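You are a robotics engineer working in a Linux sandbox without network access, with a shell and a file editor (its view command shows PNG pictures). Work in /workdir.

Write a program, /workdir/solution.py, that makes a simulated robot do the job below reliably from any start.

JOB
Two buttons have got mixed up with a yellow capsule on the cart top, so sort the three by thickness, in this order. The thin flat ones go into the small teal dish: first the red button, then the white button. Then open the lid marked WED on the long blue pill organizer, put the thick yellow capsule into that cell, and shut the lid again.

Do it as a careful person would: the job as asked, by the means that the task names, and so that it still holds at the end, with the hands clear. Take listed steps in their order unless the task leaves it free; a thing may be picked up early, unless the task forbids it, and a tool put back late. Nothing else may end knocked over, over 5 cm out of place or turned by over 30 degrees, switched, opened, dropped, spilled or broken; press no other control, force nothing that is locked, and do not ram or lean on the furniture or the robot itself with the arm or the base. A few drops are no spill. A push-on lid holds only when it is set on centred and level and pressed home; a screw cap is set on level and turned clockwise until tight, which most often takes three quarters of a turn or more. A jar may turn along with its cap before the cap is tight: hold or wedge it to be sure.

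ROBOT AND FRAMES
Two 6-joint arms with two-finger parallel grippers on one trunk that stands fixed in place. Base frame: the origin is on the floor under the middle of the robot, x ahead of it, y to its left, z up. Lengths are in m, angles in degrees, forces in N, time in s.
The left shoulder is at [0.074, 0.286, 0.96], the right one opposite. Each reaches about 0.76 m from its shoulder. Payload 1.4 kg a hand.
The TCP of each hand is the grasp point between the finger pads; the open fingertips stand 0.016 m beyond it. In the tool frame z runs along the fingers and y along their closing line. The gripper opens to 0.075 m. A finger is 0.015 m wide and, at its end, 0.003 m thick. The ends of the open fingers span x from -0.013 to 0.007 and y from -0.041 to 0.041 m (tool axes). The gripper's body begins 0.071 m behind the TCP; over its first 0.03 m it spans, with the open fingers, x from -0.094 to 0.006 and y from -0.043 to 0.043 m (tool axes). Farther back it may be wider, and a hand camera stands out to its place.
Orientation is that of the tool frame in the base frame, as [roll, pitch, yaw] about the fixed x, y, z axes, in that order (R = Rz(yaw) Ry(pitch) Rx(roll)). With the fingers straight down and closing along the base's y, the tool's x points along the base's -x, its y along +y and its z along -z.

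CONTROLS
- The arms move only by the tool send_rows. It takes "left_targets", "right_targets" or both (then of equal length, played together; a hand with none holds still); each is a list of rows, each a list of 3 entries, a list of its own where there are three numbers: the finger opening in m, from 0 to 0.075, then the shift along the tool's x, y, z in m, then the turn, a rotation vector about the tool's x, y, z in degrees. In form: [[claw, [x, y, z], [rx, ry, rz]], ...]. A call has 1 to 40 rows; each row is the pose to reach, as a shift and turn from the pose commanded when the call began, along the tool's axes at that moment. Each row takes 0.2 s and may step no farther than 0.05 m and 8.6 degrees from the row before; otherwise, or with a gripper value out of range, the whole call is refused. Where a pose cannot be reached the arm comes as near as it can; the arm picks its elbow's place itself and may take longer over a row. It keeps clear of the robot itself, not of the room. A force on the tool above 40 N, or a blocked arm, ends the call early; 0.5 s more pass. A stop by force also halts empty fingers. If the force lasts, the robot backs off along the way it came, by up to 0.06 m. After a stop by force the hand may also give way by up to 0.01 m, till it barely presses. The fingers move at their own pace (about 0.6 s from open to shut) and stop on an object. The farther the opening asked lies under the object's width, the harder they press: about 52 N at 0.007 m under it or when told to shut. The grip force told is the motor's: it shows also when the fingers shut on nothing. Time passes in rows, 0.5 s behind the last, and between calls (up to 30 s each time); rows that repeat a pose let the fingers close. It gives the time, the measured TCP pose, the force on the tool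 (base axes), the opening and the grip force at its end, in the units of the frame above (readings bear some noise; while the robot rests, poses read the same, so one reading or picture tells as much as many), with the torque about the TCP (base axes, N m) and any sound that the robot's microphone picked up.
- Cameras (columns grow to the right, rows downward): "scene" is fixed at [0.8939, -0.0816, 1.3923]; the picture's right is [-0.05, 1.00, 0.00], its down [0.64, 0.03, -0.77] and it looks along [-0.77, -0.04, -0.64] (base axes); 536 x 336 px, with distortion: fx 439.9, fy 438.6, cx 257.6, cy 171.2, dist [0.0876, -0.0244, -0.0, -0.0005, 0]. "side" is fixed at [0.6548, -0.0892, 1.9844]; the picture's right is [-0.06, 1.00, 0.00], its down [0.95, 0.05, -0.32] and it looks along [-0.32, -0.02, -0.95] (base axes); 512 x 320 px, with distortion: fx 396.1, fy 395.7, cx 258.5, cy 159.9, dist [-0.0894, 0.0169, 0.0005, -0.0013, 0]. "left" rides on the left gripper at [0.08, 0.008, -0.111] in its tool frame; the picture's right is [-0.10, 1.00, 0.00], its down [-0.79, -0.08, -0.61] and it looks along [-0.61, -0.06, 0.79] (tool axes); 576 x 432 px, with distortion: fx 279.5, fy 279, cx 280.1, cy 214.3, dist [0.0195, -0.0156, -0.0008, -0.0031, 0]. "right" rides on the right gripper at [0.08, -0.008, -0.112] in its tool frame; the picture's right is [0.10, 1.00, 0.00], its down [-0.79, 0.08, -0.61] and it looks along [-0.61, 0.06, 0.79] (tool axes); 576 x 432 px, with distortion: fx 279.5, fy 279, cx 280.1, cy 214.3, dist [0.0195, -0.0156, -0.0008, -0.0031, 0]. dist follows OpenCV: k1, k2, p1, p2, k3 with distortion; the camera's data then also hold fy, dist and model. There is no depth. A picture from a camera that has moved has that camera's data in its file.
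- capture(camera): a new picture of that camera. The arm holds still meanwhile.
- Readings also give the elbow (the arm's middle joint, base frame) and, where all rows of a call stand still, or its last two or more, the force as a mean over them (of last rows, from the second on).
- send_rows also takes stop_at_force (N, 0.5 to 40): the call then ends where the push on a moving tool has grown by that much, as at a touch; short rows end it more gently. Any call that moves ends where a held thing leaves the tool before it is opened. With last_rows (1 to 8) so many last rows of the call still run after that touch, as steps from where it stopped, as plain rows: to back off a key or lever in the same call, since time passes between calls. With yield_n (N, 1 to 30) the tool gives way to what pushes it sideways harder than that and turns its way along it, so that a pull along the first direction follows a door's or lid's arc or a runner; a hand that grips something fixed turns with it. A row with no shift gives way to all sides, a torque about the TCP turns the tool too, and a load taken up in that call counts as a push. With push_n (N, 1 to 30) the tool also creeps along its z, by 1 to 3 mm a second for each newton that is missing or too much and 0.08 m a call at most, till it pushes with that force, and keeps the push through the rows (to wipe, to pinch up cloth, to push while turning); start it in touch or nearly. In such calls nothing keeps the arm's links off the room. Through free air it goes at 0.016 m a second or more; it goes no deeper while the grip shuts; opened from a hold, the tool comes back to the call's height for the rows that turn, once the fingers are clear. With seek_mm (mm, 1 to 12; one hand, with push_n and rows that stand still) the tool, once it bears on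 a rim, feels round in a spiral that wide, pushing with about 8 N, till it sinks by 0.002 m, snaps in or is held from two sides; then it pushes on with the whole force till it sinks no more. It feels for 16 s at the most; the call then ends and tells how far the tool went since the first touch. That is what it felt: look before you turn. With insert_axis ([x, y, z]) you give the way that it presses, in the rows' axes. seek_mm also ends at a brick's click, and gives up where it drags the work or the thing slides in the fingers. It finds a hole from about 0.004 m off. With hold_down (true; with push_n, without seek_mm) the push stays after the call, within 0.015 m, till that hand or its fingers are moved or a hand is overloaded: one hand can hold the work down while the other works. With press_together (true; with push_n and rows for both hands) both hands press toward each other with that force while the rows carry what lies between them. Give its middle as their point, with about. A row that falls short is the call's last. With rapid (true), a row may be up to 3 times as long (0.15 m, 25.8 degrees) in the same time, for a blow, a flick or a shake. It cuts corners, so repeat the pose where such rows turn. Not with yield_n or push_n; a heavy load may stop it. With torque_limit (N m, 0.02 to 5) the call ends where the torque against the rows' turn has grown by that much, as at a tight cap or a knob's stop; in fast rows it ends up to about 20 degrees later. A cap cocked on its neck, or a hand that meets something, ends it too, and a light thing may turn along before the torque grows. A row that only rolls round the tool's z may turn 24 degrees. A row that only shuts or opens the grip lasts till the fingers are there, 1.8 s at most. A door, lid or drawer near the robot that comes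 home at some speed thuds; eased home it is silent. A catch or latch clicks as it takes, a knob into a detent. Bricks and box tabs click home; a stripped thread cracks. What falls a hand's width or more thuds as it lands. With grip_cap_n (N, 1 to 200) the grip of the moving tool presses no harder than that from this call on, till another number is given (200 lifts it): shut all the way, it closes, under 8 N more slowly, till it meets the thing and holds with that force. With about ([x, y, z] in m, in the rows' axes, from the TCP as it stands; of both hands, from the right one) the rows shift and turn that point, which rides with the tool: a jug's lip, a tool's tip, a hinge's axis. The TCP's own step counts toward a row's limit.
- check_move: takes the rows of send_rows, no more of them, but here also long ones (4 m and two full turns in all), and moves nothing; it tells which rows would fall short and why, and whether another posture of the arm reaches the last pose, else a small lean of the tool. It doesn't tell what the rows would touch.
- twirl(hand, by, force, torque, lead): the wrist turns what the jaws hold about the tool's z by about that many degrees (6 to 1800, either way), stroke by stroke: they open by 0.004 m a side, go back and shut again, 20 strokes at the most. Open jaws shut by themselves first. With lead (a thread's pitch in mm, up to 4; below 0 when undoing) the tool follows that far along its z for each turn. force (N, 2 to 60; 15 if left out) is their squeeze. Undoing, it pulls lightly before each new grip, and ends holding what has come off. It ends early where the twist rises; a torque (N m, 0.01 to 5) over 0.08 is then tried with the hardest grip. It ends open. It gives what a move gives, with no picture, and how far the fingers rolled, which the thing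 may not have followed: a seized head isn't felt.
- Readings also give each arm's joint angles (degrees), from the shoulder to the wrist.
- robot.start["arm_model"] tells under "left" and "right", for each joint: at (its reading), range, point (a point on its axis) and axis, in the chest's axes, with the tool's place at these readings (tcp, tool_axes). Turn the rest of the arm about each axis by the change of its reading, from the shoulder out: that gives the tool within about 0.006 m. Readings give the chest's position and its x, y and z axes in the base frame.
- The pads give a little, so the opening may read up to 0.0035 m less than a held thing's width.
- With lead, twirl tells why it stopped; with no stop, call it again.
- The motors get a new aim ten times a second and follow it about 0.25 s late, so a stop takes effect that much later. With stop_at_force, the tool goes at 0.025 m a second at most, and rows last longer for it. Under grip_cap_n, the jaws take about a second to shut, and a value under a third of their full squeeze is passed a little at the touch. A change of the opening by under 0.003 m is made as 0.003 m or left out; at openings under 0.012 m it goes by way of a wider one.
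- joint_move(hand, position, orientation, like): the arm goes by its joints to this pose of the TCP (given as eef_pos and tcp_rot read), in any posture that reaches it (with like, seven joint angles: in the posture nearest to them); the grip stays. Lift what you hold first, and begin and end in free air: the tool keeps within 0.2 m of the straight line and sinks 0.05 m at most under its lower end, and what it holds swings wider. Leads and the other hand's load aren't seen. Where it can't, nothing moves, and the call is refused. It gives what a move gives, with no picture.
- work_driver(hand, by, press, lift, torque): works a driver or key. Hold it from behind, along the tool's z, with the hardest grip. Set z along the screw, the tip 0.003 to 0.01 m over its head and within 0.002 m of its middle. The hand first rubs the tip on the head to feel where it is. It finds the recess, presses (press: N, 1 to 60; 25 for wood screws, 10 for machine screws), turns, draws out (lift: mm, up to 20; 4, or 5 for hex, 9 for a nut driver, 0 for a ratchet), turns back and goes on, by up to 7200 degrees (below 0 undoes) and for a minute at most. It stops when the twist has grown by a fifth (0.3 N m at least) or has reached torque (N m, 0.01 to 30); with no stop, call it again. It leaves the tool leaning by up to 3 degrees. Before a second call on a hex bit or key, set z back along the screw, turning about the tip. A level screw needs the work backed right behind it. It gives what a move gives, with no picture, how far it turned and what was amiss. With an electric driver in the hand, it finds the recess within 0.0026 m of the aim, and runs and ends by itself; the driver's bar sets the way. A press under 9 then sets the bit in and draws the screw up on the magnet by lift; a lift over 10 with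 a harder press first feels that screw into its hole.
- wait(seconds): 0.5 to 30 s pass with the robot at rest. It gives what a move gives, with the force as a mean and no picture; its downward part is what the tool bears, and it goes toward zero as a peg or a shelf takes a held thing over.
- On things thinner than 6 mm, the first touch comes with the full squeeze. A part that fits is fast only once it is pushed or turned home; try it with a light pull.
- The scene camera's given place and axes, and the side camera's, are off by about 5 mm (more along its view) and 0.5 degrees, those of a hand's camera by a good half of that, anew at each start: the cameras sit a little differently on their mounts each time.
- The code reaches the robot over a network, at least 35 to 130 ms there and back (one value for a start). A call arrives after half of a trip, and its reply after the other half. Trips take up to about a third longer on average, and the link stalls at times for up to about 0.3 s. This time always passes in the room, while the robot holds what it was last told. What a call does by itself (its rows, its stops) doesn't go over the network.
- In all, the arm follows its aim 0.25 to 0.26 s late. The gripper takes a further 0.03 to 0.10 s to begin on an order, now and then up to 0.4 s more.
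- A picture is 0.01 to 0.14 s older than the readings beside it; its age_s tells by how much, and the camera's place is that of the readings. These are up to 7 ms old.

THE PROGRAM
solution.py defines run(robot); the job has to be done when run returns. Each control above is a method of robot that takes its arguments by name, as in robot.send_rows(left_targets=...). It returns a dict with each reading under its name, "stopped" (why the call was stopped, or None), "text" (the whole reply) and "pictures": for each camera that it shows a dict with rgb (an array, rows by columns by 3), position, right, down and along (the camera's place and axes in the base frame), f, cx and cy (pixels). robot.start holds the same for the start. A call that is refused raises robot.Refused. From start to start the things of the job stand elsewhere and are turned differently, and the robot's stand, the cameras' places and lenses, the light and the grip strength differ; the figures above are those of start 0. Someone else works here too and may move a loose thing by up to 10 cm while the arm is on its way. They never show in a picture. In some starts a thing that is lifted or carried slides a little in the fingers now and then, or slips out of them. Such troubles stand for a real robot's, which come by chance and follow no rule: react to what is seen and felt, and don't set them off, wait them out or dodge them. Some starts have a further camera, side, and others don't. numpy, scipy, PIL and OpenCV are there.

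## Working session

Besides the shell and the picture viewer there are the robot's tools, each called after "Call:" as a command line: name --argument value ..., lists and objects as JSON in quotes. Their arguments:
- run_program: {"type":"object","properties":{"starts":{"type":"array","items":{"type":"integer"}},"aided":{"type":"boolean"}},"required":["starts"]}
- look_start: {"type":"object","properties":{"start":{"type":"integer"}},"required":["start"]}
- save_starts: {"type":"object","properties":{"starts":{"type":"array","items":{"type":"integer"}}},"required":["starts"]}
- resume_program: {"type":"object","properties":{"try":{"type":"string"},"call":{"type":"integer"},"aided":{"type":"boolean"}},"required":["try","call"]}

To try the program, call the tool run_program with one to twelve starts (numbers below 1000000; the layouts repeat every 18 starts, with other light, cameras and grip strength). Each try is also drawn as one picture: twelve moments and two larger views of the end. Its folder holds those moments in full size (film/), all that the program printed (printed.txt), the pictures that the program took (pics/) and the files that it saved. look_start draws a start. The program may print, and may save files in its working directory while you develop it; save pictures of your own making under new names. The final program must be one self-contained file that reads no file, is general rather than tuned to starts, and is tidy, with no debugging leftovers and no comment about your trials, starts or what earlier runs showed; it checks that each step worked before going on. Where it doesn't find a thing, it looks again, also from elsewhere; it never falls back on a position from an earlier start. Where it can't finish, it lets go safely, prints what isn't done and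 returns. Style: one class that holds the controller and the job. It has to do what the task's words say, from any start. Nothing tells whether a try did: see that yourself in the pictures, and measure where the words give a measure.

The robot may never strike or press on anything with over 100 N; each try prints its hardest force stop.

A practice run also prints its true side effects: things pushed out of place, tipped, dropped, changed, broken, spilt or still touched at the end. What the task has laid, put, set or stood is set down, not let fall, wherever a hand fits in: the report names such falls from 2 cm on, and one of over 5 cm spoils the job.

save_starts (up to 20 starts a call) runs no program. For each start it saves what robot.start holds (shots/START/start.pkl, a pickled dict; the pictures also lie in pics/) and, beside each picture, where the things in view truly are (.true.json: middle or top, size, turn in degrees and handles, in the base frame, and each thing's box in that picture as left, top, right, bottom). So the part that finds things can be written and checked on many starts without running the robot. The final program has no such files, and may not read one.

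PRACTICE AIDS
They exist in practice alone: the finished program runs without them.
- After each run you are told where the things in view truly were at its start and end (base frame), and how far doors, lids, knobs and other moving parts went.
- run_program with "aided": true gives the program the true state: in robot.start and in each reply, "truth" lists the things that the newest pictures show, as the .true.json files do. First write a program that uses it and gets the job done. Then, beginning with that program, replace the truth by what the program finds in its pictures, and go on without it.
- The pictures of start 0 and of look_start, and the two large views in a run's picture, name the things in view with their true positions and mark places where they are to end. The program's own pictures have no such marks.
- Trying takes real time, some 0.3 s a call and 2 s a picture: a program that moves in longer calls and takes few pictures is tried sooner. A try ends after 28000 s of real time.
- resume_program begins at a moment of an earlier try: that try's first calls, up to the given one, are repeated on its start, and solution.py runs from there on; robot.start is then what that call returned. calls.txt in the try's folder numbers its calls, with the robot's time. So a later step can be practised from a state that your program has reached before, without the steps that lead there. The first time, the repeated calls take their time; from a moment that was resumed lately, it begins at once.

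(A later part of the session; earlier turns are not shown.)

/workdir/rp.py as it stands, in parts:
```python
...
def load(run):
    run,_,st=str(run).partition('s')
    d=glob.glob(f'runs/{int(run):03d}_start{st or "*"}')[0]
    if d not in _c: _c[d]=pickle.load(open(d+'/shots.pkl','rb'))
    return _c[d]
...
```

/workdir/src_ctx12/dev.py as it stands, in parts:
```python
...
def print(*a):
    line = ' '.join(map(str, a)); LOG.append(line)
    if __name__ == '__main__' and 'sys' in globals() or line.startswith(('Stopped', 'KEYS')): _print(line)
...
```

```bash
cd /workdir && cat src/dev.py && cat mkres.py && cat rp.py && ls runs | tail -30 && ls runs/059_start85 && sed -n 80,130p runs/059_start85/calls.txt
```

```text
import pickle, time
_print = print
LOG = []
def print(*a):
    line = ' '.join(map(str, a)); LOG.append(line)
    if __name__ == '__main__' and 'sys' in globals() or line.startswith(('Stopped', 'KEYS')): _print(line)
np.set_printoptions(precision=1, suppress=True, linewidth=200)
KEY = {RED: 'button', WHITE: 'button', CAPSULE: 'capsule', DISH: 'dish', ORGANIZER: 'organizer'}
def rays_px(v,r): return cv2.projectPoints(np.c_[r,np.ones(len(r))],np.zeros(3),np.zeros(3),v.matrix,v.dist)[0].reshape(-1,2)
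def overlay(c,v,sc=2,gamma=0.7,title=''):
    im=(255*(np.clip(v.rgb,0,255)/255)**gamma).astype(np.uint8)[:,:,::-1]
    im=cv2.resize(im,None,fx=sc,fy=sc,interpolation=cv2.INTER_CUBIC)
    P=lambda px:np.round(((px+.5)*sc-.5)*16).astype(np.int32)
    for n,p in c.things.items():
        for s in c.solids(n,p,c.floor_under(n,p)):
            h=silhouette(s,v.position,v.axes)
            if np.abs(h).max()<1.7: cv2.polylines(im,[P(rays_px(v,h))],True,(0,255,0) if n in v.found else (255,255,255),1,cv2.LINE_AA,4)
    R=[f.seen[0] for f in v.found.values()]+list(getattr(v,'tipdebug',[0,0,[]])[2])
    if v.camera in HANDS:
        a=c.arms[v.camera]
        for s in finger_solids(c.reading[v.camera+'_finger_gap'],FINGER[:2]):
            cv2.polylines(im,[P(rays_px(v,silhouette(s,a.camera_place,a.camera_axes)))],True,(255,255,0),1,cv2.LINE_AA,4)
    for r in R:
        for p in P(rays_px(v,r)): cv2.circle(im,tuple(map(int,p)),14,(255,0,255),-1,cv2.LINE_AA,4)
    cv2.putText(im,title,(4,40),0,1,(0,255,255),2)
    return im

class Spy:
    def __init__(s, robot):
        s.r, s.start, s.Refused, s.n, s.truth = robot, robot.start, robot.Refused, 0, robot.start.get('truth') or []
        s.keys = set(); s.known = {}
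    def __getattr__(s, k):
        def f(**kw):
            s.n += 1
            o = getattr(s.r, k)(**kw)
            s.truth = o.get('truth') or s.truth
            for t in o.get('truth') or []:
                if 'centre' in t and t['name'].endswith(('button', 'capsule', 'dish', 'organizer')):
                    old = s.known.setdefault(t['name'], [])
                    if not any(np.hypot(*np.subtract(p, t['centre'])[:2]) < 0.006 for p in old):
                        old.append(t['centre']); print(f'   #{s.n} AT', t['name'], t['centre'], t['yaw'])
            extra = [l for l in o['text'].split('\n') if l and not l.startswith(('left', 'right', 'time_s', 'chest', 'stops so far')) or 'reach' in l]
            if k != 'capture' and (extra or o['stopped']): print(f'   #{s.n} |', '' if o['stopped'] else extra, str(o['stopped'] or '')[:90], o.get('heard') or '')
            s.keys |= set(o)
            return o
        return f

class Dev(PillSorter):
    def __init__(self, robot):
        self.shots, self.moves = [], []
        super().__init__(Spy(robot))
    def true(self, key):
        return [t for t in self.robot.truth if t['name'].endswith(key)]
    def state(self):
        o, l = self.true('organizer'), self.true('wednesday lid')
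        others = [(t['name'].split()[-2], t['now']) for t in self.true('day lid') if 'wednes' not in t['name'] and abs(t['now']) > 0.5]
        return f"org {[(t['centre'], t['yaw'], t['tilt']) for t in o]} lid {[t['now'] for t in l]} {others or ''}"
    def make_view(self, camera, picture):
        v = super().make_view(camera, picture); v.picture = picture
        return v
    def measure(self, view, *a, **k):
        import copy
        before = copy.deepcopy({k: v for k, v in self.__dict__.items() if k not in ('robot', 'shots', 'reading', 'moves')})
        before['reading'] = {k: v for k, v in self.reading.items() if k not in ('pictures', 'truth')}
        v = super().measure(view, *a, **k)
        n = self.robot.n
        self.shots.append((n, v.camera, v.picture, before, self.robot.truth, a))
        line = f'#{n} look {v.camera} err {self.error[v.camera]} {"A" if v.anchored else ""}'
        off = np.zeros(2)
        o = self.true('organizer')
        if o and ORGANIZER in self.things: off = (self.things[ORGANIZER][:2] - o[0]['centre'][:2]) * 1000
        for name in v.found:
            T = self.true(KEY[name]); line += f' {name[:3]}'
            if T:
                t = min(T, key=lambda t: np.hypot(*(self.things[name][:2] - t['centre'][:2])))
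                line += f"{(self.things[name][:2] - t['centre'][:2]) * 1000 - off * (name != ORGANIZER)}"
            else: line += f'{self.things[name] * [1000, 1000, 1]}'
        if v.camera in HANDS and not self.arms[v.camera].calibrated: line += ' UNCAL'
        print(line)
        cv2.imwrite(f'o{n:03d}_{v.camera}.jpg', overlay(self, v, title=f'{n} {v.camera}'))
        return v
    def choose(self, hand, options, *a, **k):
        b = super().choose(hand, options, *a, **k)
        print('   plan', hand, b and {k: (round(float(v), 3) if np.isscalar(v) and not isinstance(v, str) else v) for k, v in vars(b).items() if k not in ('pose', 'hand', 'cost', 'axes')}, b and f'lean {np.degrees(np.arccos(-b.pose[1][2,2])):.0f} head {np.degrees(np.arctan2(b.pose[1][1,2],b.pose[1][0,2])):.0f}')
        return b
    def measure_lid(self, view):
        super().measure_lid(view); print('   LID', self.lid_angle, self.state())
    def cell_is_filled(self, view):
        r = super().cell_is_filled(view); print('   FILLED', r, [(t['centre'], t['yaw']) for t in self.true('capsule')]); return r
    def bear(self, hand, force, **k):
        ok = super().bear(hand, force, **k)
        print(f"#{self.robot.n} bear {hand} {force} F {self.reading[hand+'_force']} tip {(self.tip(hand)-self.on_organizer(np.zeros(3)))*1000}", self.state())
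        return ok
    def glide(self, hand, poses, *a, **k):
        ok = super().glide(hand, poses, *a, **k)
        p, R = self.pose(hand)
        print(f"#{self.robot.n} t={self.reading['time_s']} {hand} tip to {(poses[-1][0]+poses[-1][1]@TIP-self.top*UP)*1000} miss {(p-poses[-1][0])*1000} {np.linalg.norm(to_vector(R@poses[-1][1].T)):.1f}deg F {self.reading[hand+'_force']} {'' if ok else 'NOT OK'}")
        return ok
    def send(self, hand, aims, **k):
        ok = super().send(hand, aims, **k)
        q = self.joint_angles(hand); qa = self.inverse(hand, self.arms[hand].aim, q)
        J = self.forward(hand, q)[2]
        self.moves.append((self.robot.n, hand, qa, q, np.array(self.reading[hand+'_joint angles']), np.r_[self.reading[hand+'_force'], self.reading[hand+'_ft_torque']], J, self.arms[hand].rising.copy()))
        return ok
    def grip(self, hand, *a, **k):
        r = super().grip(hand, *a, **k)
        print(f"#{self.robot.n} {hand} grip {a} -> {self.reading[hand+'_finger_gap']} {self.reading[hand+'_grasp_force']}", f'tip {self.in_organizer(self.tip(hand))*1000}' if ORGANIZER in self.things else '', self.state() if hand == 'left' else '')
        return r
    def relax(self, hand):
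        super().relax(hand); print(f"#{self.robot.n} relax {hand} F {self.reading[hand+'_force']}", self.state())
    def dump(self):
        open('log.txt', 'w').write('\n'.join(LOG) + '\n')
        pickle.dump((self.robot.start, self.shots, self.moves), open('shots.pkl', 'wb'))
for _n in 'survey sort_button pick_up put_in_dish set_aside open_lid hold_organizer undo_catch swing_lid fill_cell put_in_cell lower_lid press_lid shut_lid'.split():
    def _f(self, *a, _n=_n, **k):
        print(f'== {_n}', *[x for x in a if isinstance(x, (str, float))], f'#{self.robot.n}')
        return getattr(PillSorter, _n)(self, *a, **k)
    setattr(Dev, _n, _f)
def run(robot):
    c = Dev(robot)
    try: job(c)
    finally:
        c.dump(); print('KEYS', 'calls', c.robot.n, 'cpu', round(time.process_time()))
# mkres.py run(s start) n exp/x.py : solution.py that continues from the look at call n (resume_program try, call=n)
exec(open('rp.py').read().split("if __name__")[0])
import base64,os,zlib
S,shots,M=load(sys.argv[1]); before=[s for s in shots if s[0]==int(sys.argv[2])][-1][3]
blob=base64.b64encode(zlib.compress(pickle.dumps(before))).decode()
open('/tmp/res.py','w').write(f'''
import base64, zlib
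def run(robot):
    c = Dev.__new__(Dev); c.shots, c.moves, c.robot = [], [], Spy(robot); c.robot.n = {sys.argv[2]}
    c.__dict__.update(pickle.loads(zlib.decompress(base64.b64decode("{blob}"))))
    c.reading.update({{k: v for k, v in robot.start.items() if k != "pictures"}})
    try: job(c)
    finally: c.dump(); print('KEYS', 'calls', c.robot.n)
''')
os.system(f'./build.sh src/dev.py /tmp/res.py {sys.argv[3]}')
# rp.py run:n ... replays looks offline with the current vision code -> view/a.png ; run:all prints all
import sys,glob,copy
src=''.join(open(f).read() for f in ['src/a_head.py','src/a_init.py','src/b_vision.py','src/c_motion.py']+sorted(glob.glob('src/[de]_*.py'))+['src/dev.py'])
exec(src)
from mont import mont
_c={}
def load(run):
    run,_,st=str(run).partition('s')
    d=glob.glob(f'runs/{int(run):03d}_start{st or "*"}')[0]
    if d not in _c: _c[d]=pickle.load(open(d+'/shots.pkl','rb'))
    return _c[d]
def restore(run,n):
    S,shots,M=load(run)
    n,cam,pic,before,truth,args=[s for s in shots if s[0]==int(n)][-1]
    c=PillSorter(SimpleNamespace(start=S)); c.__dict__.update(copy.deepcopy(before))
    return c,c.make_view(cam,pic),truth,args
def report(c,v,truth):
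    line=f'{v.camera} err {c.error[v.camera]} {"A" if v.anchored else ""}'
    tr=lambda k:[t for t in truth if t['name'].endswith(k)]
    off=(c.things[ORGANIZER][:2]-tr('organizer')[0]['centre'][:2])*1000 if tr('organizer') else 0
    for name in v.found:
        T=tr(KEY[name]); line+=' '+name[:3]
        if T:
            t=min(T,key=lambda t:np.hypot(*(c.things[name][:2]-t['centre'][:2])))
            line+=f"{(c.things[name][:2]-t['centre'][:2])*1000-off*(name!=ORGANIZER)}"
    return line
if __name__=='__main__':
    ims=[]
    for a in sys.argv[1:]:
        run,n=a.split(':')
        for k in ([s[0] for s in load(run)[1]] if n=='all' else n.split(',')):
            c,v,truth,args=restore(run,k)
            c.measure(v,*args); print(run,k,report(c,v,truth))
            if n!='all':
                for x in getattr(v,'debug',[]): print('    ',x[0],x[1]*[1000,1000,1],np.round(x[2:],2).tolist())
                ims.append(cv2.resize(overlay(c,v,title=f'{run}:{k}'),None,fx=.65,fy=.65,interpolation=cv2.INTER_AREA))
    if ims: cv2.imwrite('view/a.png',mont(ims,2))
056_start75
056_start76
056_start77
057_start1009
057_start20462
057_start31337
057_start454545
057_start600001
057_start78
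057_start79
057_start80
057_start81
057_start82
057_start83
057_start987654
059_start77
059_start84
059_start85
059_start86
059_start87
059_start88
059_start89
059_start90
059_start91
059_start92
059_start93
059_start94
060_start85
060_start93
061_start85
calls.txt
film
film.png
pics
printed.txt
solution.py
80 202.1 s send_rows
81 202.2 s capture
82 203.6 s send_rows
83 206.1 s send_rows
84 207.9 s send_rows
85 209.5 s send_rows
86 211.2 s send_rows
87 212.8 s send_rows
88 215.5 s send_rows
89 216.9 s send_rows
90 218.8 s send_rows
91 223.4 s send_rows
92 225.7 s send_rows
93 226.9 s wait
94 227.7 s joint_move
95 228.9 s send_rows
96 229.8 s joint_move
97 231.0 s send_rows
98 233.8 s send_rows
99 235.3 s send_rows
100 235.4 s capture
101 237.8 s send_rows
102 240.1 s send_rows
103 242.7 s send_rows
104 246.2 s send_rows
105 249.8 s send_rows
106 250.7 s joint_move
107 253.4 s send_rows
108 262.1 s send_rows
109 263.0 s send_rows
110 271.8 s send_rows
111 275.4 s send_rows
112 275.6 s capture
113 278.4 s send_rows
114 287.2 s send_rows
115 289.0 s send_rows
116 289.1 s capture
117 293.3 s send_rows
118 294.6 s send_rows
119 302.3 s send_rows
120 302.5 s capture
121 304.7 s send_rows
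122 306.5 s send_rows
123 309.7 s send_rows
124 312.9 s send_rows
125 314.2 s send_rows
126 314.3 s capture
127 316.0 s send_rows
128 316.1 s capture
129 319.2 s send_rows
130 320.8 s send_rows
```

```bash
cd /workdir && cat solution.py; cat runs/061_start85/printed.txt | cut -c1-400 | head -40
```

```text
def run(robot):
    s = robot.start
    print([l for l in s["text"].split("\n") if not l.startswith(("chest", "right_elbow", "left_elbow", "right_joint", "right_tcp", "right_ft"))])
    print([(t["name"][-14:], t.get("centre"), t.get("now"), t.get("tilt")) for t in robot.capture(camera="left")["truth"] if t["name"].endswith(("wednesday lid", "organizer"))])
    robot.capture(camera="scene"); robot.capture(camera="right")
['time_s: 223.4', 'left_eef_pos: [0.4696, 0.1048, 0.8159]', 'left_tcp_rot: [-117.3, 15.3, -100.9]', 'left_force: [0.8, -0.4, 7.4]', 'left_ft_torque: [-0.09, -0.08, 0.0]', 'left_finger_gap: 0.0209', 'left_grasp_force: 3.3', 'left_joint angles: [28.4, 34.2, 0.0, 142.9, -58.5, 112.5, 84.7]', 'right_eef_pos: [0.4988, 0.0287, 0.8383]', 'right_force: [-1.3, -0.1, 14.0]', 'right_still pressing with: 12',
[(' wednesday lid', [0.498, 0.12, 0.826], -0.0, None), ('pill organizer', [0.503, 0.12, 0.812], None, 0)]
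```

Call:
resume_program --try "059_start85" --call 92 --aided true

```text
start 85: the program ran to its end; ended at 226 s after 3 calls; force stops 0; side effects: pill box friday is still touched; picture: runs/062_start85/film.png
truly, at the start (base frame, m): coat button middle [0.425, 0.043, 0.802], turned -52.0 degrees; pill dish middle [0.495, -0.109, 0.81], turned 78.0 degrees; coat button middle [0.367, -0.085, 0.802], turned -178.0 degrees; morning pill organizer wednesday lid middle [0.497, 0.12, 0.826], turned to -0.0 degrees (shut 0.0, open 110.0); fish oil capsule middle [0.397, 0.105, 0.805], turned 53.0 degrees; morning pill organizer wednesday cell top [0.502, 0.12, 0.804], turned -90.0 degrees; morning pill organizer tuesday lid middle [0.497, 0.156, 0.826], turned to -0.0 degrees (shut 0.0, open 110.0); morning pill organizer monday lid middle [0.497, 0.191, 0.826], turned to -0.0 degrees (shut 0.0, open 110.0); microwave timer middle [0.383, 0.42, 0.93], turned to 0.0 degrees (shut 0.0, open 200.0); morning pill organizer sunday lid middle [0.497, 0.227, 0.826], turned to -0.0 degrees (shut 0.0, open 110.0); morning pill organizer thursday lid middle [0.497, 0.084, 0.826], turned to -0.0 degrees (shut 0.0, open 110.0); morning pill organizer middle [0.502, 0.12, 0.812], turned -90.0 degrees; morning pill organizer friday lid middle [0.497, 0.048, 0.826], turned to -0.0 degrees (shut 0.0, open 110.0); morning pill organizer saturday lid middle [0.497, 0.013, 0.826], turned to -0.0 degrees (shut 0.0, open 110.0); cart leaf bracket middle [0.339, 0.434, 0.733], turned to 0.0 degrees (shut 0.0, open 90.0)
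truly, at the end (base frame, m): coat button middle [0.481, -0.113, 0.807], turned -51.0 degrees; pill dish middle [0.496, -0.112, 0.81], turned 78.0 degrees; coat button middle [0.513, -0.112, 0.807], turned -176.0 degrees; morning pill organizer wednesday lid middle [0.502, 0.121, 0.826], turned to -0.0 degrees (shut 0.0, open 110.0); fish oil capsule middle [0.397, 0.105, 0.805], turned 53.0 degrees; morning pill organizer wednesday cell top [0.507, 0.12, 0.804], turned -92.0 degrees; morning pill organizer friday lid middle [0.5, 0.049, 0.826], turned to -0.0 degrees (shut 0.0, open 110.0); morning pill organizer saturday lid middle [0.499, 0.014, 0.826], turned to -0.0 degrees (shut 0.0, open 110.0); morning pill organizer thursday lid middle [0.501, 0.085, 0.826], turned to -0.0 degrees (shut 0.0, open 110.0); morning pill organizer middle [0.507, 0.121, 0.812], turned -92.0 degrees; morning pill organizer tuesday lid middle [0.503, 0.156, 0.826], turned to -0.0 degrees (shut 0.0, open 110.0); morning pill organizer monday lid middle [0.504, 0.192, 0.826], turned to -0.0 degrees (shut 0.0, open 110.0); morning pill organizer sunday lid middle [0.505, 0.228, 0.826], turned to -0.0 degrees (shut 0.0, open 110.0); water bottle middle [0.781, -0.09, 0.906], turned 90.0 degrees; microwave cord middle [0.75, 0.264, 0.812]; lid middle [0.781, -0.09, 1.01], turned 90.0 degrees
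truly, parts that move: morning pill organizer wednesday lid turns from 0 (shut) to 110 (open) degrees: -0 at the start, -0 to -0 on the way, -0 at the end; morning pill organizer tuesday lid turns from 0 (shut) to 110 (open) degrees: -0 at the start, -0 to -0 on the way, -0 at the end; morning pill organizer monday lid turns from 0 (shut) to 110 (open) degrees: -0 at the start, -0 to -0 on the way, -0 at the end; microwave timer turns from 0 (shut) to 200 (open) degrees: 0 at the start, 0 to 0 on the way, 0 at the end; morning pill organizer sunday lid turns from 0 (shut) to 110 (open) degrees: -0 at the start, -0 to -0 on the way, -0 at the end; morning pill organizer thursday lid turns from 0 (shut) to 110 (open) degrees: -0 at the start, -0 to -0 on the way, -0 at the end; morning pill organizer friday lid turns from 0 (shut) to 110 (open) degrees: -0 at the start, -0 to -0 on the way, -0 at the end; morning pill organizer saturday lid turns from 0 (shut) to 110 (open) degrees: -0 at the start, -0 to -0 on the way, -0 at the end
['time_s: 225.7', 'left_eef_pos: [0.4723, 0.1034, 0.8215]', 'left_tcp_rot: [-116.0, 14.3, -100.3]', 'left_force: [-0.1, -0.2, -0.5]', 'left_mean force: [0.15, -0.27, 5.63]', 'left_ft_torque: [-0.09, -0.09, 0.02]', 'left_finger_gap: 0.0171', 'left_grasp_force: 0.0', 'left_joint angles: [28.4, 34.1, 0.0, 142.9, -59.5, 112.5, 85.4]', 'right_eef_pos: [0.4997, 0.0289, 0.8383]', 'right_force: [0.4, 0.0, 13.8]', 'right_mean force: [-0.76, -0.1, 15.06]', 'right_still pressing with: 12', 'right_finger_gap: 0.0', 'right_grasp_force: 40.9', "left joints allow a turn about the tool's z of: [210.0, -30.0]", 'stops so far: 1', 'stopped in row 4 (left hand): the arm was blocked (hand on something outside); the commanded pose is now the measured one']
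[(' wednesday lid', [0.502, 0.121, 0.826], -0.0, None), ('pill organizer', [0.507, 0.121, 0.812], None, 0)]
```

```bash
cd /workdir && for s in 85 93; do echo == $s; grep -n -A32 "== undo_catch" runs/060_start$s/log.txt | cut -c1-220 | head -40; done
```

```text
== 85
126:== undo_catch 0.0 #81
127-#82 left grip (0.026,) -> 0.0264 0.1 tip [-74.3 -52.1  65.9] org [([0.502, 0.12, 0.812], -90.0, 0)] lid [-0.0] 
128-#83 t=209.2 left tip to [448.  100.4  37. ] miss [-0.4  0.6 -0.2] 0.2deg F [-0.3, -0.6, 2.6] 
129-#84 t=211.0 left tip to [457.  100.2  27. ] miss [ 7.1 -5.   6.1] 1.3deg F [-2.1, -0.4, 2.2] 
130-#85 t=212.9 left tip to [457.  100.2  27. ] miss [ 2.6 -0.6  1.7] 0.7deg F [0.4, -0.3, 0.3] 
131-#86 t=214.5 left tip to [457.  100.2  27. ] miss [-2.3  1.8 -4.2] 0.9deg F [1.2, -0.1, -2.9] 
132-#87 t=216.2 left tip to [457.  100.2  27. ] miss [0.  1.3 1. ] 0.3deg F [-0.6, 0.9, -2.3] 
133-#88 t=218.8 left tip to [479.5  99.7  27. ] miss [-0.6 -0.9  1.1] 0.5deg F [-3.4, 0.9, 1.3] 
134-#89 left grip (0.02,) -> 0.0203 0.0 tip [-28.1 -19.9  25. ] org [([0.503, 0.12, 0.812], -90.0, 0)] lid [-0.0] 
135-#90 t=222.3 left tip to [478.5  99.7  16. ] miss [ 1.  -0.6  4.4] 0.8deg F [-2.8, 1.1, 3.1] 
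136-#91 bear left [ -0.  -0. -11.] F [1.1, -0.7, 7.4] tip [-29.4 -19.6  17.7] org [([0.503, 0.12, 0.812], -90.0, 0)] lid [-0.0] 
137-#92 left grip (0.0165, 55.0) -> 0.0177 2.7 tip [-28.1 -20.7  18.6] org [([0.503, 0.12, 0.812], -90.0, 0)] lid [-0.0] 
138-#93 left grip (0.013, 55.0) -> 0.0142 9.5 tip [-27.6 -20.9  19.9] org [([0.504, 0.12, 0.812], -90.0, 0)] lid [0.1] 
139-   #94 |  stopped in row 1 (left hand): the held thing left the tool; the commanded pose is now the  
140-#96 relax left F [-0.8, -0.2, 1.0] org [([0.506, 0.12, 0.812], -91.0, 0)] lid [5.4] 
141-#96 left grip (0.0095, 55.0) -> 0.009 2.3 tip [-25.5 -22.4  25.1] org [([0.506, 0.12, 0.812], -91.0, 0)] lid [5.4] 
142-#97 left grip (0.02,) -> 0.02 0.0 tip [-25.5 -22.4  25.2] org [([0.506, 0.12, 0.812], -91.0, 0)] lid [5.4] 
143-#98 relax left F [-0.6, -0.3, -0.2] org [([0.506, 0.12, 0.812], -91.0, 0)] lid [5.3] 
144-#99 left grip (0.026,) -> 0.0258 0.1 tip [-25.5 -22.4  25.2] org [([0.506, 0.12, 0.812], -91.0, 0)] lid [5.3] 
145-#100 t=240.2 left tip to [441.  100.6  45. ] miss [-1.4 -1.5 -0.9] 0.5deg F [3.0, -0.2, -2.4] 
146-== swing_lid #100
147-#101 left grip (0.04,) -> 0.04 0.1 tip [-66.4 -21.7  44.3] org [([0.506, 0.12, 0.812], -91.0, 0)] lid [5.1] 
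148-#102 look left err [-7.5 -2.6  6.4  2.3 -3.  -3.4]  org[ 1.5 -1. ]
149-#103 t=244.2 left tip to [465.7 107.4  32.9] miss [-0.2 -0.6  0.8] 0.2deg F [-1.6, 0.9, 1.8] 
150-#104 t=246.5 left tip to [483.7 107.   32.9] miss [ 0.2 -1.6  1.6] 0.5deg F [-3.2, 0.7, 2.2] 
151-#105 t=249.1 left tip to [491.2 107.8  65.8] miss [-0.7 -0.9 -1.2] 0.4deg F [-0.2, -0.9, -3.0] 
152-#106 t=252.8 left tip to [555.2 106.4  94.3] miss [-0.6 -0.8  1.9] 0.6deg F [-3.6, 1.2, 1.3] 
153-#107 t=256.4 left tip to [449.8 112.7 106.9] miss [ 0.8 -0.   0.7] 0.3deg F [3.2, -1.5, -1.0] 
154-#108 relax right F [-2.2, -0.4, 1.0] org [([0.506, 0.121, 0.812], -91.0, 0)] lid [106.8] 
155-#109 t=260.0 right tip to [496.5  41.9  81.3] miss [-2.9 -0.7 -8.7] 1.1deg F [0.5, 0.3, -1.9] 
156-#111 t=269.6 right tip to [ 260. -280.  150.] miss [1.  0.8 3. ] 0.8deg F [1.4, 0.0, 0.1] 
157-   plan left {'gap': 0.04, 'room': 0.066, 'merit': 12.0} lean 10 head 0
158-#113 t=282.0 left tip to [487.5 119.  120. ] miss [-0.4 -0.5  2.1] 0.6deg F [-3.0, 0.6, -1.1] 
== 93
163:== undo_catch 0.0 #106
164-#107 left grip (0.026,) -> 0.0256 0.1 tip [-77.2 -53.9  65.2] org [([0.5, 0.02, 0.812], -90.0, 0)] lid [-0.0] 
165-#108 t=261.3 left tip to [444.2   2.4  37. ] miss [ 0.  -0.   0.1] 0.3deg F [-0.3, -1.2, 2.0] 
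166-#109 t=263.1 left tip to [453.2   2.5  27. ] miss [ 0.  -0.6 -0.1] 0.3deg F [-2.8, 1.1, 2.2] 
167-#110 t=265.7 left tip to [475.7   2.7  27. ] miss [-0.5  0.6 -0.4] 0.1deg F [-3.3, 1.4, 1.9] 
168-#111 left grip (0.02,) -> 0.0197 0.1 tip [-27.7 -18.5  22.3] org [([0.501, 0.02, 0.812], -90.0, 0)] lid [-0.0] 
169-#112 t=269.0 left tip to [474.7   2.7  16. ] miss [ 1.2 -1.   3.8] 0.9deg F [-4.3, 3.2, 5.4] 
170-#113 bear left [ -0.  -0. -11.] F [-0.7, 0.2, 7.7] tip [-28.2 -22.8  15.3] org [([0.501, 0.02, 0.812], -90.0, 0)] lid [-0.0] 
171-#114 left grip (0.0165, 55.0) -> 0.0174 5.1 tip [-28.2 -22.9  16.4] org [([0.502, 0.02, 0.812], -91.0, 0)] lid [-0.0] 
172-#115 left grip (0.013, 55.0) -> 0.0147 5.8 tip [-27.5 -23.   17.1] org [([0.503, 0.02, 0.812], -91.0, 0)] lid [-0.0] 
173-   #116 |  stopped in row 3 (left hand): the held thing left the tool; the commanded pose is now the  
174-#118 relax left F [-0.8, 0.3, 0.3] org [([0.505, 0.019, 0.812], -92.0, 0)] lid [4.9] 
175-#118 left grip (0.0095, 55.0) -> 0.0095 0.0 tip [-25.6 -24.6  23.9] org [([0.505, 0.019, 0.812], -92.0, 0)] lid [4.9] 
176-#119 left grip (0.02,) -> 0.0204 0.1 tip [-25.6 -24.5  23.9] org [([0.505, 0.019, 0.812], -92.0, 0)] lid [4.9] 
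177-#120 relax left F [-0.1, 0.6, 0.2] org [([0.505, 0.019, 0.812], -92.0, 0)] lid [4.8] 
178-#121 left grip (0.026,) -> 0.0265 0.1 tip [-25.5 -24.4  23.9] org [([0.505, 0.019, 0.812], -92.0, 0)] lid [4.7] 
179-#122 t=287.1 left tip to [437.2   2.3  45. ] miss [0.1 1.1 0.2] 0.3deg F [3.0, -2.3, -3.2] 
180-== swing_lid #122
181-#123 left grip (0.04,) -> 0.0403 0.0 tip [-65.  -18.9  45.8] org [([0.505, 0.019, 0.812], -92.0, 0)] lid [3.9] 
182-#124 look left err [-10.4   1.4   3.    0.9  -0.9  -2.6]  org[-1.7  4. ]
183-#125 t=290.9 left tip to [461.9  10.1  32.9] miss [ 1.4 -1.5  1.5] 0.7deg F [-1.5, 1.0, 0.5] 
184-#126 t=292.5 left tip to [461.9  10.1  32.9] miss [ 0.   0.6 -0.9] 0.2deg F [0.8, -2.0, -3.0] 
185-#127 t=294.5 left tip to [479.9  10.3  32.9] miss [0.1 0.9 1.2] 0.4deg F [-2.6, 1.4, 1.8] 
186-#128 t=297.1 left tip to [487.4  11.3  65.8] miss [-0.9 -0.3 -0.9] 0.1deg F [-0.5, -0.6, -2.5] 
187-#129 t=300.8 left tip to [551.4  11.8  94.3] miss [-0.3  0.2  1.9] 0.5deg F [-4.2, 1.9, 0.9] 
188-#130 t=304.4 left tip to [445.9  15.  106.9] miss [-0.3 -1.1  1.9] 0.7deg F [3.2, -2.4, -1.3] 
189-#131 relax right F [-5.6, -2.2, 0.8] org [([0.505, 0.02, 0.812], -92.0, 0)] lid [107.2] 
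190-#132 t=307.9 right tip to [494.1 -56.2  88.3] miss [5.1 3.4 5.3] 1.0deg F [0.4, -0.4, -2.2] 
191-#133 t=315.1 right tip to [ 260. -280.  150.] miss [-1.   1.9  2.2] 0.9deg F [2.9, -0.1, 1.8] 
192-   plan left {'gap': 0.04, 'room': 0.066, 'merit': 9.0} lean 20 head 0
193-#135 t=324.8 left tip to [483.3  23.  120. ] miss [-2.7  1.8  1.3] 0.7deg F [-7.0, 3.5, -2.5] 
194-#136 look left err [-9.6  0.6  1.1 -1.5 -1.2 -2.4] A org[-4.2  3.1] dis[ 4.2 -1.4] red[ 4.4 -1.6] whi[ 5.  -1.4]
195-   LID 112 org [([0.505, 0.02, 0.812], -92.0, 0)] lid [107.2] 
```

```bash
cd /workdir && grep -n "MOST_LEAD\|JOINT_STIFFNESS\|JOINT_LAG" src/a_head.py; cat > t10.py <<'E'
exec(open('rp.py').read().split("if __name__")[0])
import re,os
np.set_printoptions(precision=1, suppress=True, linewidth=200)
for d in sorted(glob.glob('runs/*/shots.pkl')):
    r=int(d[5:8])
    if r<35: continue
    dd=os.path.dirname(d)
    if not os.path.exists(dd+'/log.txt'): continue
    L=open(dd+'/log.txt').read().split('\n')
    idx=[i for i,l in enumerate(L) if l.startswith('== undo_catch')]
    if not idx: continue
    S,shots,M=pickle.load(open(d,'rb'))
    M={m[0]:m for m in M}
    for i in idx:
        out=[]
        for l in L[i+1:i+30]:
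            if l.startswith('=='): break
            m=re.match(r'#(\d+) (bear left|left grip \((0.0\d+), 55)',l)
            if m:
                n=int(m[1]); mm=M[n]
                lead=mm[2]-mm[3]
                out.append(f"{'B' if 'bear' in l else m[3][3:]}:{np.abs(lead).max():.1f}@{np.abs(lead).argmax()}")
            if 'stopped' in l: out.append('BLOCK' if 'blocked' in l else 'left' if 'held' in l else l[-40:])
        print(dd[5:],' '.join(out))
E
python3 t10.py
```

```text
41:JOINT_LAG = np.array([0.1, 0.55, 0.4, 0.2, 0.2, 0.2])
42:ELBOW, NEARLY_STRAIGHT, LEAST_BEND, MOST_LEAD = 2, 19.0, 30.0, 8.3
43:JOINT_STIFFNESS = np.array([1.4, 1.4, 1.4, 0.35, 0.2, 0.2])
035_start14 B:10.0@3 165:10.1@3 13:10.6@3 left 095:0.5@3
035_start19 B:9.1@3 165:9.5@3 13:9.5@3 095:9.8@3 06:10.2@3 025:10.3@3
035_start27 B:9.0@3 165:9.2@3 13:9.7@3 left 095:0.1@3
035_start28 B:9.3@3 165:9.3@3 13:9.7@3 left 095:0.1@4
035_start30 B:9.1@3 165:10.1@3 13:9.8@3 left 095:0.1@3
035_start33 B:10.4@3 165:11.3@3 13:11.3@3 left 095:0.3@3
044_start20 B:9.9@3 165:10.0@3 left 13:0.2@4
044_start21 B:9.3@3 165:9.5@3 13:9.7@3 left 095:0.2@5
044_start22 B:9.5@3 165:9.9@3 13:9.7@3 left 095:0.2@3
044_start23 B:9.3@3 165:9.7@3 13:9.6@3 left 095:0.2@3
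044_start24 B:8.4@3 165:8.4@3 13:9.2@3 left 095:0.1@3
044_start25 B:9.4@3 165:9.5@3 13:9.6@3 left 095:0.2@3
044_start26 B:8.8@3 165:9.4@3 13:9.5@3 left 095:0.1@0
044_start29 B:8.9@3 165:9.0@3 13:9.3@3 left 095:0.2@5
044_start31 B:9.5@3 165:9.9@3 13:10.1@3 left 095:0.1@5
044_start32 B:9.2@3 165:9.5@3 13:9.8@3 left 095:0.1@1
044_start34 B:9.8@3 165:10.4@3 13:10.4@3 left 095:0.2@4
044_start35 B:9.0@3 165:9.0@3 13:9.7@3 left 095:0.3@3
047_start43 B:9.4@3 165:9.5@3 13:9.7@3 left 095:0.5@5
047_start44 B:8.9@3 165:9.3@3 13:9.5@3 left 095:0.1@3
047_start45 B:10.2@3 165:10.7@3 left 13:0.2@3
047_start53 B:9.4@3 165:9.7@3 13:9.7@3 left 095:0.1@4
048_start27 B:9.4@3 165:9.5@3 13:9.7@3 left 095:0.2@4
048_start43 B:10.1@3 165:9.7@3 13:10.2@3 left 095:0.2@4
048_start44 B:10.1@3 165:10.0@3 13:10.3@3 left 095:0.1@3
048_start53 B:9.3@3 165:9.4@3 13:9.4@3 left 095:0.2@5
060_start85 B:9.7@3 165:9.8@3 13:10.4@3 left 095:0.1@5
060_start93 B:10.6@3 165:10.7@3 13:10.9@3 left 095:0.1@3
```

Call:
resume_program --try "059_start93" --call 122 --aided true

```text
start 93: the program ran to its end; ended at 286 s after 3 calls; force stops 0; side effects: pill box wednesday is still touched; pill box thursday is still touched; pill box friday is still touched; picture: runs/063_start93/film.png
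truly, at the start (base frame, m): coat button middle [0.396, -0.053, 0.802], turned 56.0 degrees; pill dish middle [0.516, -0.195, 0.81], turned 124.0 degrees; coat button middle [0.39, -0.109, 0.802], turned 119.0 degrees; morning pill organizer wednesday lid middle [0.495, 0.02, 0.826], turned to -0.0 degrees (shut 0.0, open 110.0); fish oil capsule middle [0.437, 0.009, 0.805], turned 26.0 degrees; morning pill organizer wednesday cell top [0.5, 0.02, 0.804], turned -90.0 degrees; microwave timer middle [0.383, 0.32, 0.93], turned to 0.0 degrees (shut 0.0, open 200.0); morning pill organizer saturday lid middle [0.495, -0.087, 0.826], turned to -0.0 degrees (shut 0.0, open 110.0); morning pill organizer friday lid middle [0.495, -0.052, 0.826], turned to -0.0 degrees (shut 0.0, open 110.0); morning pill organizer monday lid middle [0.495, 0.091, 0.826], turned to -0.0 degrees (shut 0.0, open 110.0); morning pill organizer tuesday lid middle [0.495, 0.056, 0.826], turned to -0.0 degrees (shut 0.0, open 110.0); morning pill organizer sunday lid middle [0.495, 0.127, 0.826], turned to -0.0 degrees (shut 0.0, open 110.0); morning pill organizer thursday lid middle [0.495, -0.016, 0.826], turned to -0.0 degrees (shut 0.0, open 110.0); morning pill organizer middle [0.5, 0.02, 0.812], turned -90.0 degrees; cart leaf bracket middle [0.339, 0.334, 0.733], turned to 0.0 degrees (shut 0.0, open 90.0)
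truly, at the end (base frame, m): coat button middle [0.497, -0.196, 0.807], turned 56.0 degrees; pill dish middle [0.518, -0.196, 0.81], turned 125.0 degrees; coat button middle [0.536, -0.197, 0.807], turned 117.0 degrees; morning pill organizer wednesday lid middle [0.498, 0.021, 0.826], turned to 0.1 degrees (shut 0.0, open 110.0); fish oil capsule middle [0.435, 0.064, 0.805], turned 8.0 degrees; morning pill organizer wednesday cell top [0.503, 0.021, 0.804], turned -90.0 degrees; morning pill organizer friday lid middle [0.498, -0.05, 0.826], turned to -0.0 degrees (shut 0.0, open 110.0); morning pill organizer saturday lid middle [0.498, -0.086, 0.826], turned to -0.0 degrees (shut 0.0, open 110.0); morning pill organizer thursday lid middle [0.498, -0.014, 0.826], turned to -0.0 degrees (shut 0.0, open 110.0); morning pill organizer middle [0.503, 0.022, 0.812], turned -90.0 degrees; morning pill organizer tuesday lid middle [0.499, 0.057, 0.826], turned to -0.0 degrees (shut 0.0, open 110.0); morning pill organizer monday lid middle [0.499, 0.093, 0.826], turned to -0.0 degrees (shut 0.0, open 110.0); morning pill organizer sunday lid middle [0.499, 0.129, 0.826], turned to -0.0 degrees (shut 0.0, open 110.0); water bottle middle [0.78, -0.19, 0.906], turned 90.0 degrees; microwave cord middle [0.75, 0.164, 0.812]; lid middle [0.78, -0.19, 1.01], turned 90.0 degrees
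truly, parts that move: morning pill organizer wednesday lid turns from 0 (shut) to 110 (open) degrees: -0 at the start, -0 to 0.1 on the way, 0.1 at the end; microwave timer turns from 0 (shut) to 200 (open) degrees: 0 at the start, 0 to 0 on the way, 0 at the end; morning pill organizer saturday lid turns from 0 (shut) to 110 (open) degrees: -0 at the start, -0 to -0 on the way, -0 at the end; morning pill organizer friday lid turns from 0 (shut) to 110 (open) degrees: -0 at the start, -0 to -0 on the way, -0 at the end; morning pill organizer monday lid turns from 0 (shut) to 110 (open) degrees: -0 at the start, -0 to -0 on the way, -0 at the end; morning pill organizer tuesday lid turns from 0 (shut) to 110 (open) degrees: -0 at the start, -0 to -0 on the way, -0 at the end; morning pill organizer sunday lid turns from 0 (shut) to 110 (open) degrees: -0 at the start, -0 to -0 on the way, -0 at the end; morning pill organizer thursday lid turns from 0 (shut) to 110 (open) degrees: -0 at the start, -0 to -0 on the way, -0 at the end
['time_s: 286.0', 'left_eef_pos: [0.4704, 0.0009, 0.8243]', 'left_tcp_rot: [-114.7, 14.9, -98.1]', 'left_force: [-0.4, 0.4, 0.5]', 'left_mean force: [-1.66, 1.43, 9.26]', 'left_ft_torque: [-0.09, -0.06, 0.11]', 'left_finger_gap: 0.0134', 'left_grasp_force: 3.8', 'left_joint angles: [43.8, 39.1, 0.0, 127.2, -45.5, 128.1, 93.9]', 'right_eef_pos: [0.4943, -0.0676, 0.8441]', 'right_force: [-1.1, 0.9, 15.5]', 'right_mean force: [-1.78, 0.39, 15.97]', 'right_still pressing with: 12', 'right_finger_gap: 0.0', 'right_grasp_force: 17.6', "left joints allow a turn about the tool's z of: [210.0, -20.0]", 'stopped in row 4 (left hand): the held thing left the tool; the commanded pose is now the measured one']
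[(' wednesday lid', [0.498, 0.021, 0.826], 0.1, None), ('pill organizer', [0.503, 0.022, 0.812], None, 0)]
```

```bash
cd /workdir && sed -n 1,60p src/a_head.py; cat exp/all.py; cat ed.py; cat summ.sh; cat ver.py
```

```text
"""Put two buttons into a dish and a capsule into the WED cell of a pill organizer.

The arms' readings are off by millimetres and degrees, so every picture is used twice: the
outlines of the known shapes tell where the things are, and also where the camera truly is.
Lengths are in metres and angles in degrees.
"""
from contextlib import suppress
from functools import lru_cache
from itertools import product
from types import SimpleNamespace

import cv2
import numpy as np
from scipy import ndimage
from scipy.optimize import least_squares
from scipy.spatial.transform import Rotation

HANDS = ("left", "right")
SIDE, OTHER = {"left": 1, "right": -1}, {"left": "right", "right": "left"}
RED, WHITE, CAPSULE, DISH, ORGANIZER = "red button", "white button", "capsule", "dish", "organizer"
SMALL = (RED, WHITE, CAPSULE)
DAYS = ("SUN", "MON", "TUE", "WED", "THU", "FRI", "SAT")
UP = np.array([0.0, 0.0, 1.0])

# The organizer's frame: origin under its middle, x toward the hinges, y along the row of cells.
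BODY = np.array([0.025, 0.126, 0.024])
CELL_PITCH = 0.0357
LID_LENGTH, LID_WIDTH, LID_TOP = 0.0613, 0.034, 0.0256
HINGE_X, HINGE_Z = 0.0255, 0.025
BUTTON_RADIUS, BUTTON_HEIGHT = 0.0126, 0.003
CAPSULE_RADII = np.array([0.012, 0.005, 0.005])
DISH_RADIUS, DISH_FOOT, DISH_HEIGHT, DISH_FLOOR = 0.0502, 0.034, 0.0202, 0.006

# A finger's sections: place along the tool's z, its two edges in x, and its thickness.
FINGER = ((0.016, -0.0057, 0.0052, 0.0026), (-0.006, -0.028, 0.0037, 0.0079),
          (-0.024, -0.045, 0.005, 0.013), (-0.054, -0.075, 0.006, 0.023), (-0.071, -0.094, 0.006, 0.023))
FINGER_END = FINGER[0][0]
TIP = np.array([0.0, 0.0, FINGER_END])
HEEL = TIP + [FINGER[0][2], 0.0, 0.0]
OPEN, CARRY = 0.075, 0.04
JOINT_LAG = np.array([0.1, 0.55, 0.4, 0.2, 0.2, 0.2])
ELBOW, NEARLY_STRAIGHT, LEAST_BEND, MOST_LEAD = 2, 19.0, 30.0, 8.3
JOINT_STIFFNESS = np.array([1.4, 1.4, 1.4, 0.35, 0.2, 0.2])


def turn(axis, degrees):
    return Rotation.from_euler(axis, degrees, degrees=True).as_matrix()


def from_vector(degrees):
    return cv2.Rodrigues(np.radians(np.asarray(degrees, float)))[0]


def to_vector(matrix):
    return Rotation.from_matrix(matrix).as_rotvec(degrees=True)


def hand_axes(yaw, lean, roll=0.0):
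    """Tool axes with the fingers leant from straight down toward a heading, then rolled."""
    return turn("z", yaw) @ turn("y", 180 - lean) @ turn("z", roll)
def job(c):
    c.work()
H,I,V,M,P,J,D=['src/'+f for f in 'a_head.py a_init.py b_vision.py c_motion.py d_plan.py e_job.py dev.py'.split()]
def sub(f,old,new):
    s=open(f).read(); assert s.count(old)==1,(f,old,s.count(old)); open(f,'w').write(s.replace(old,new))
def span(f,a,b,new):
    s=open(f).read(); assert s.count(a)==1,(a,s.count(a)); i=s.index(a); j=s.index(b,i) if b else len(s); open(f,'w').write(s[:i]+new+s[j:])
#!/bin/sh
# summ.sh RUN : short digest of each start's log
for d in runs/$1_start*; do echo "--- $d: $(grep -c '== pick_up' $d/log.txt) picks, $(grep -c '== undo' $d/log.txt) catches, $(grep -c '== press_lid' $d/log.txt) presses"; grep -E " \| |NOT OK|Stopped|LID|FILLED|\('(thurs|tues|fri|mon)day" $d/log.txt | cut -c1-170 | sed 's/the commanded pose.*//' | head -${2:-12}; done
# ver.py RUN : per start, the look into the open cell and the last film frame -> view/a.png
import sys,glob,cv2,numpy as np
rows=[]
for d in sorted(glob.glob(f'runs/{sys.argv[1]}_start*'),key=lambda d:int(d.split('start')[1])):
    pics=sorted(glob.glob(d+'/pics/*.png')); film=sorted(glob.glob(d+'/film/*.png'))
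    a=cv2.imread(pics[-2])[40:330,110:470]; a=(255*(a/255)**0.7).astype(np.uint8)
    b=cv2.imread(film[-1]); b=cv2.resize(b,(464,290),interpolation=cv2.INTER_AREA)
    im=np.hstack([a,b]); cv2.putText(im,d[5:],(4,20),0,0.7,(0,255,255),2); rows.append(im)
if len(rows)%2: rows.append(rows[0]*0)
cv2.imwrite('view/a.png',np.vstack([np.hstack(rows[i:i+2]) for i in range(0,len(rows),2)]))
```

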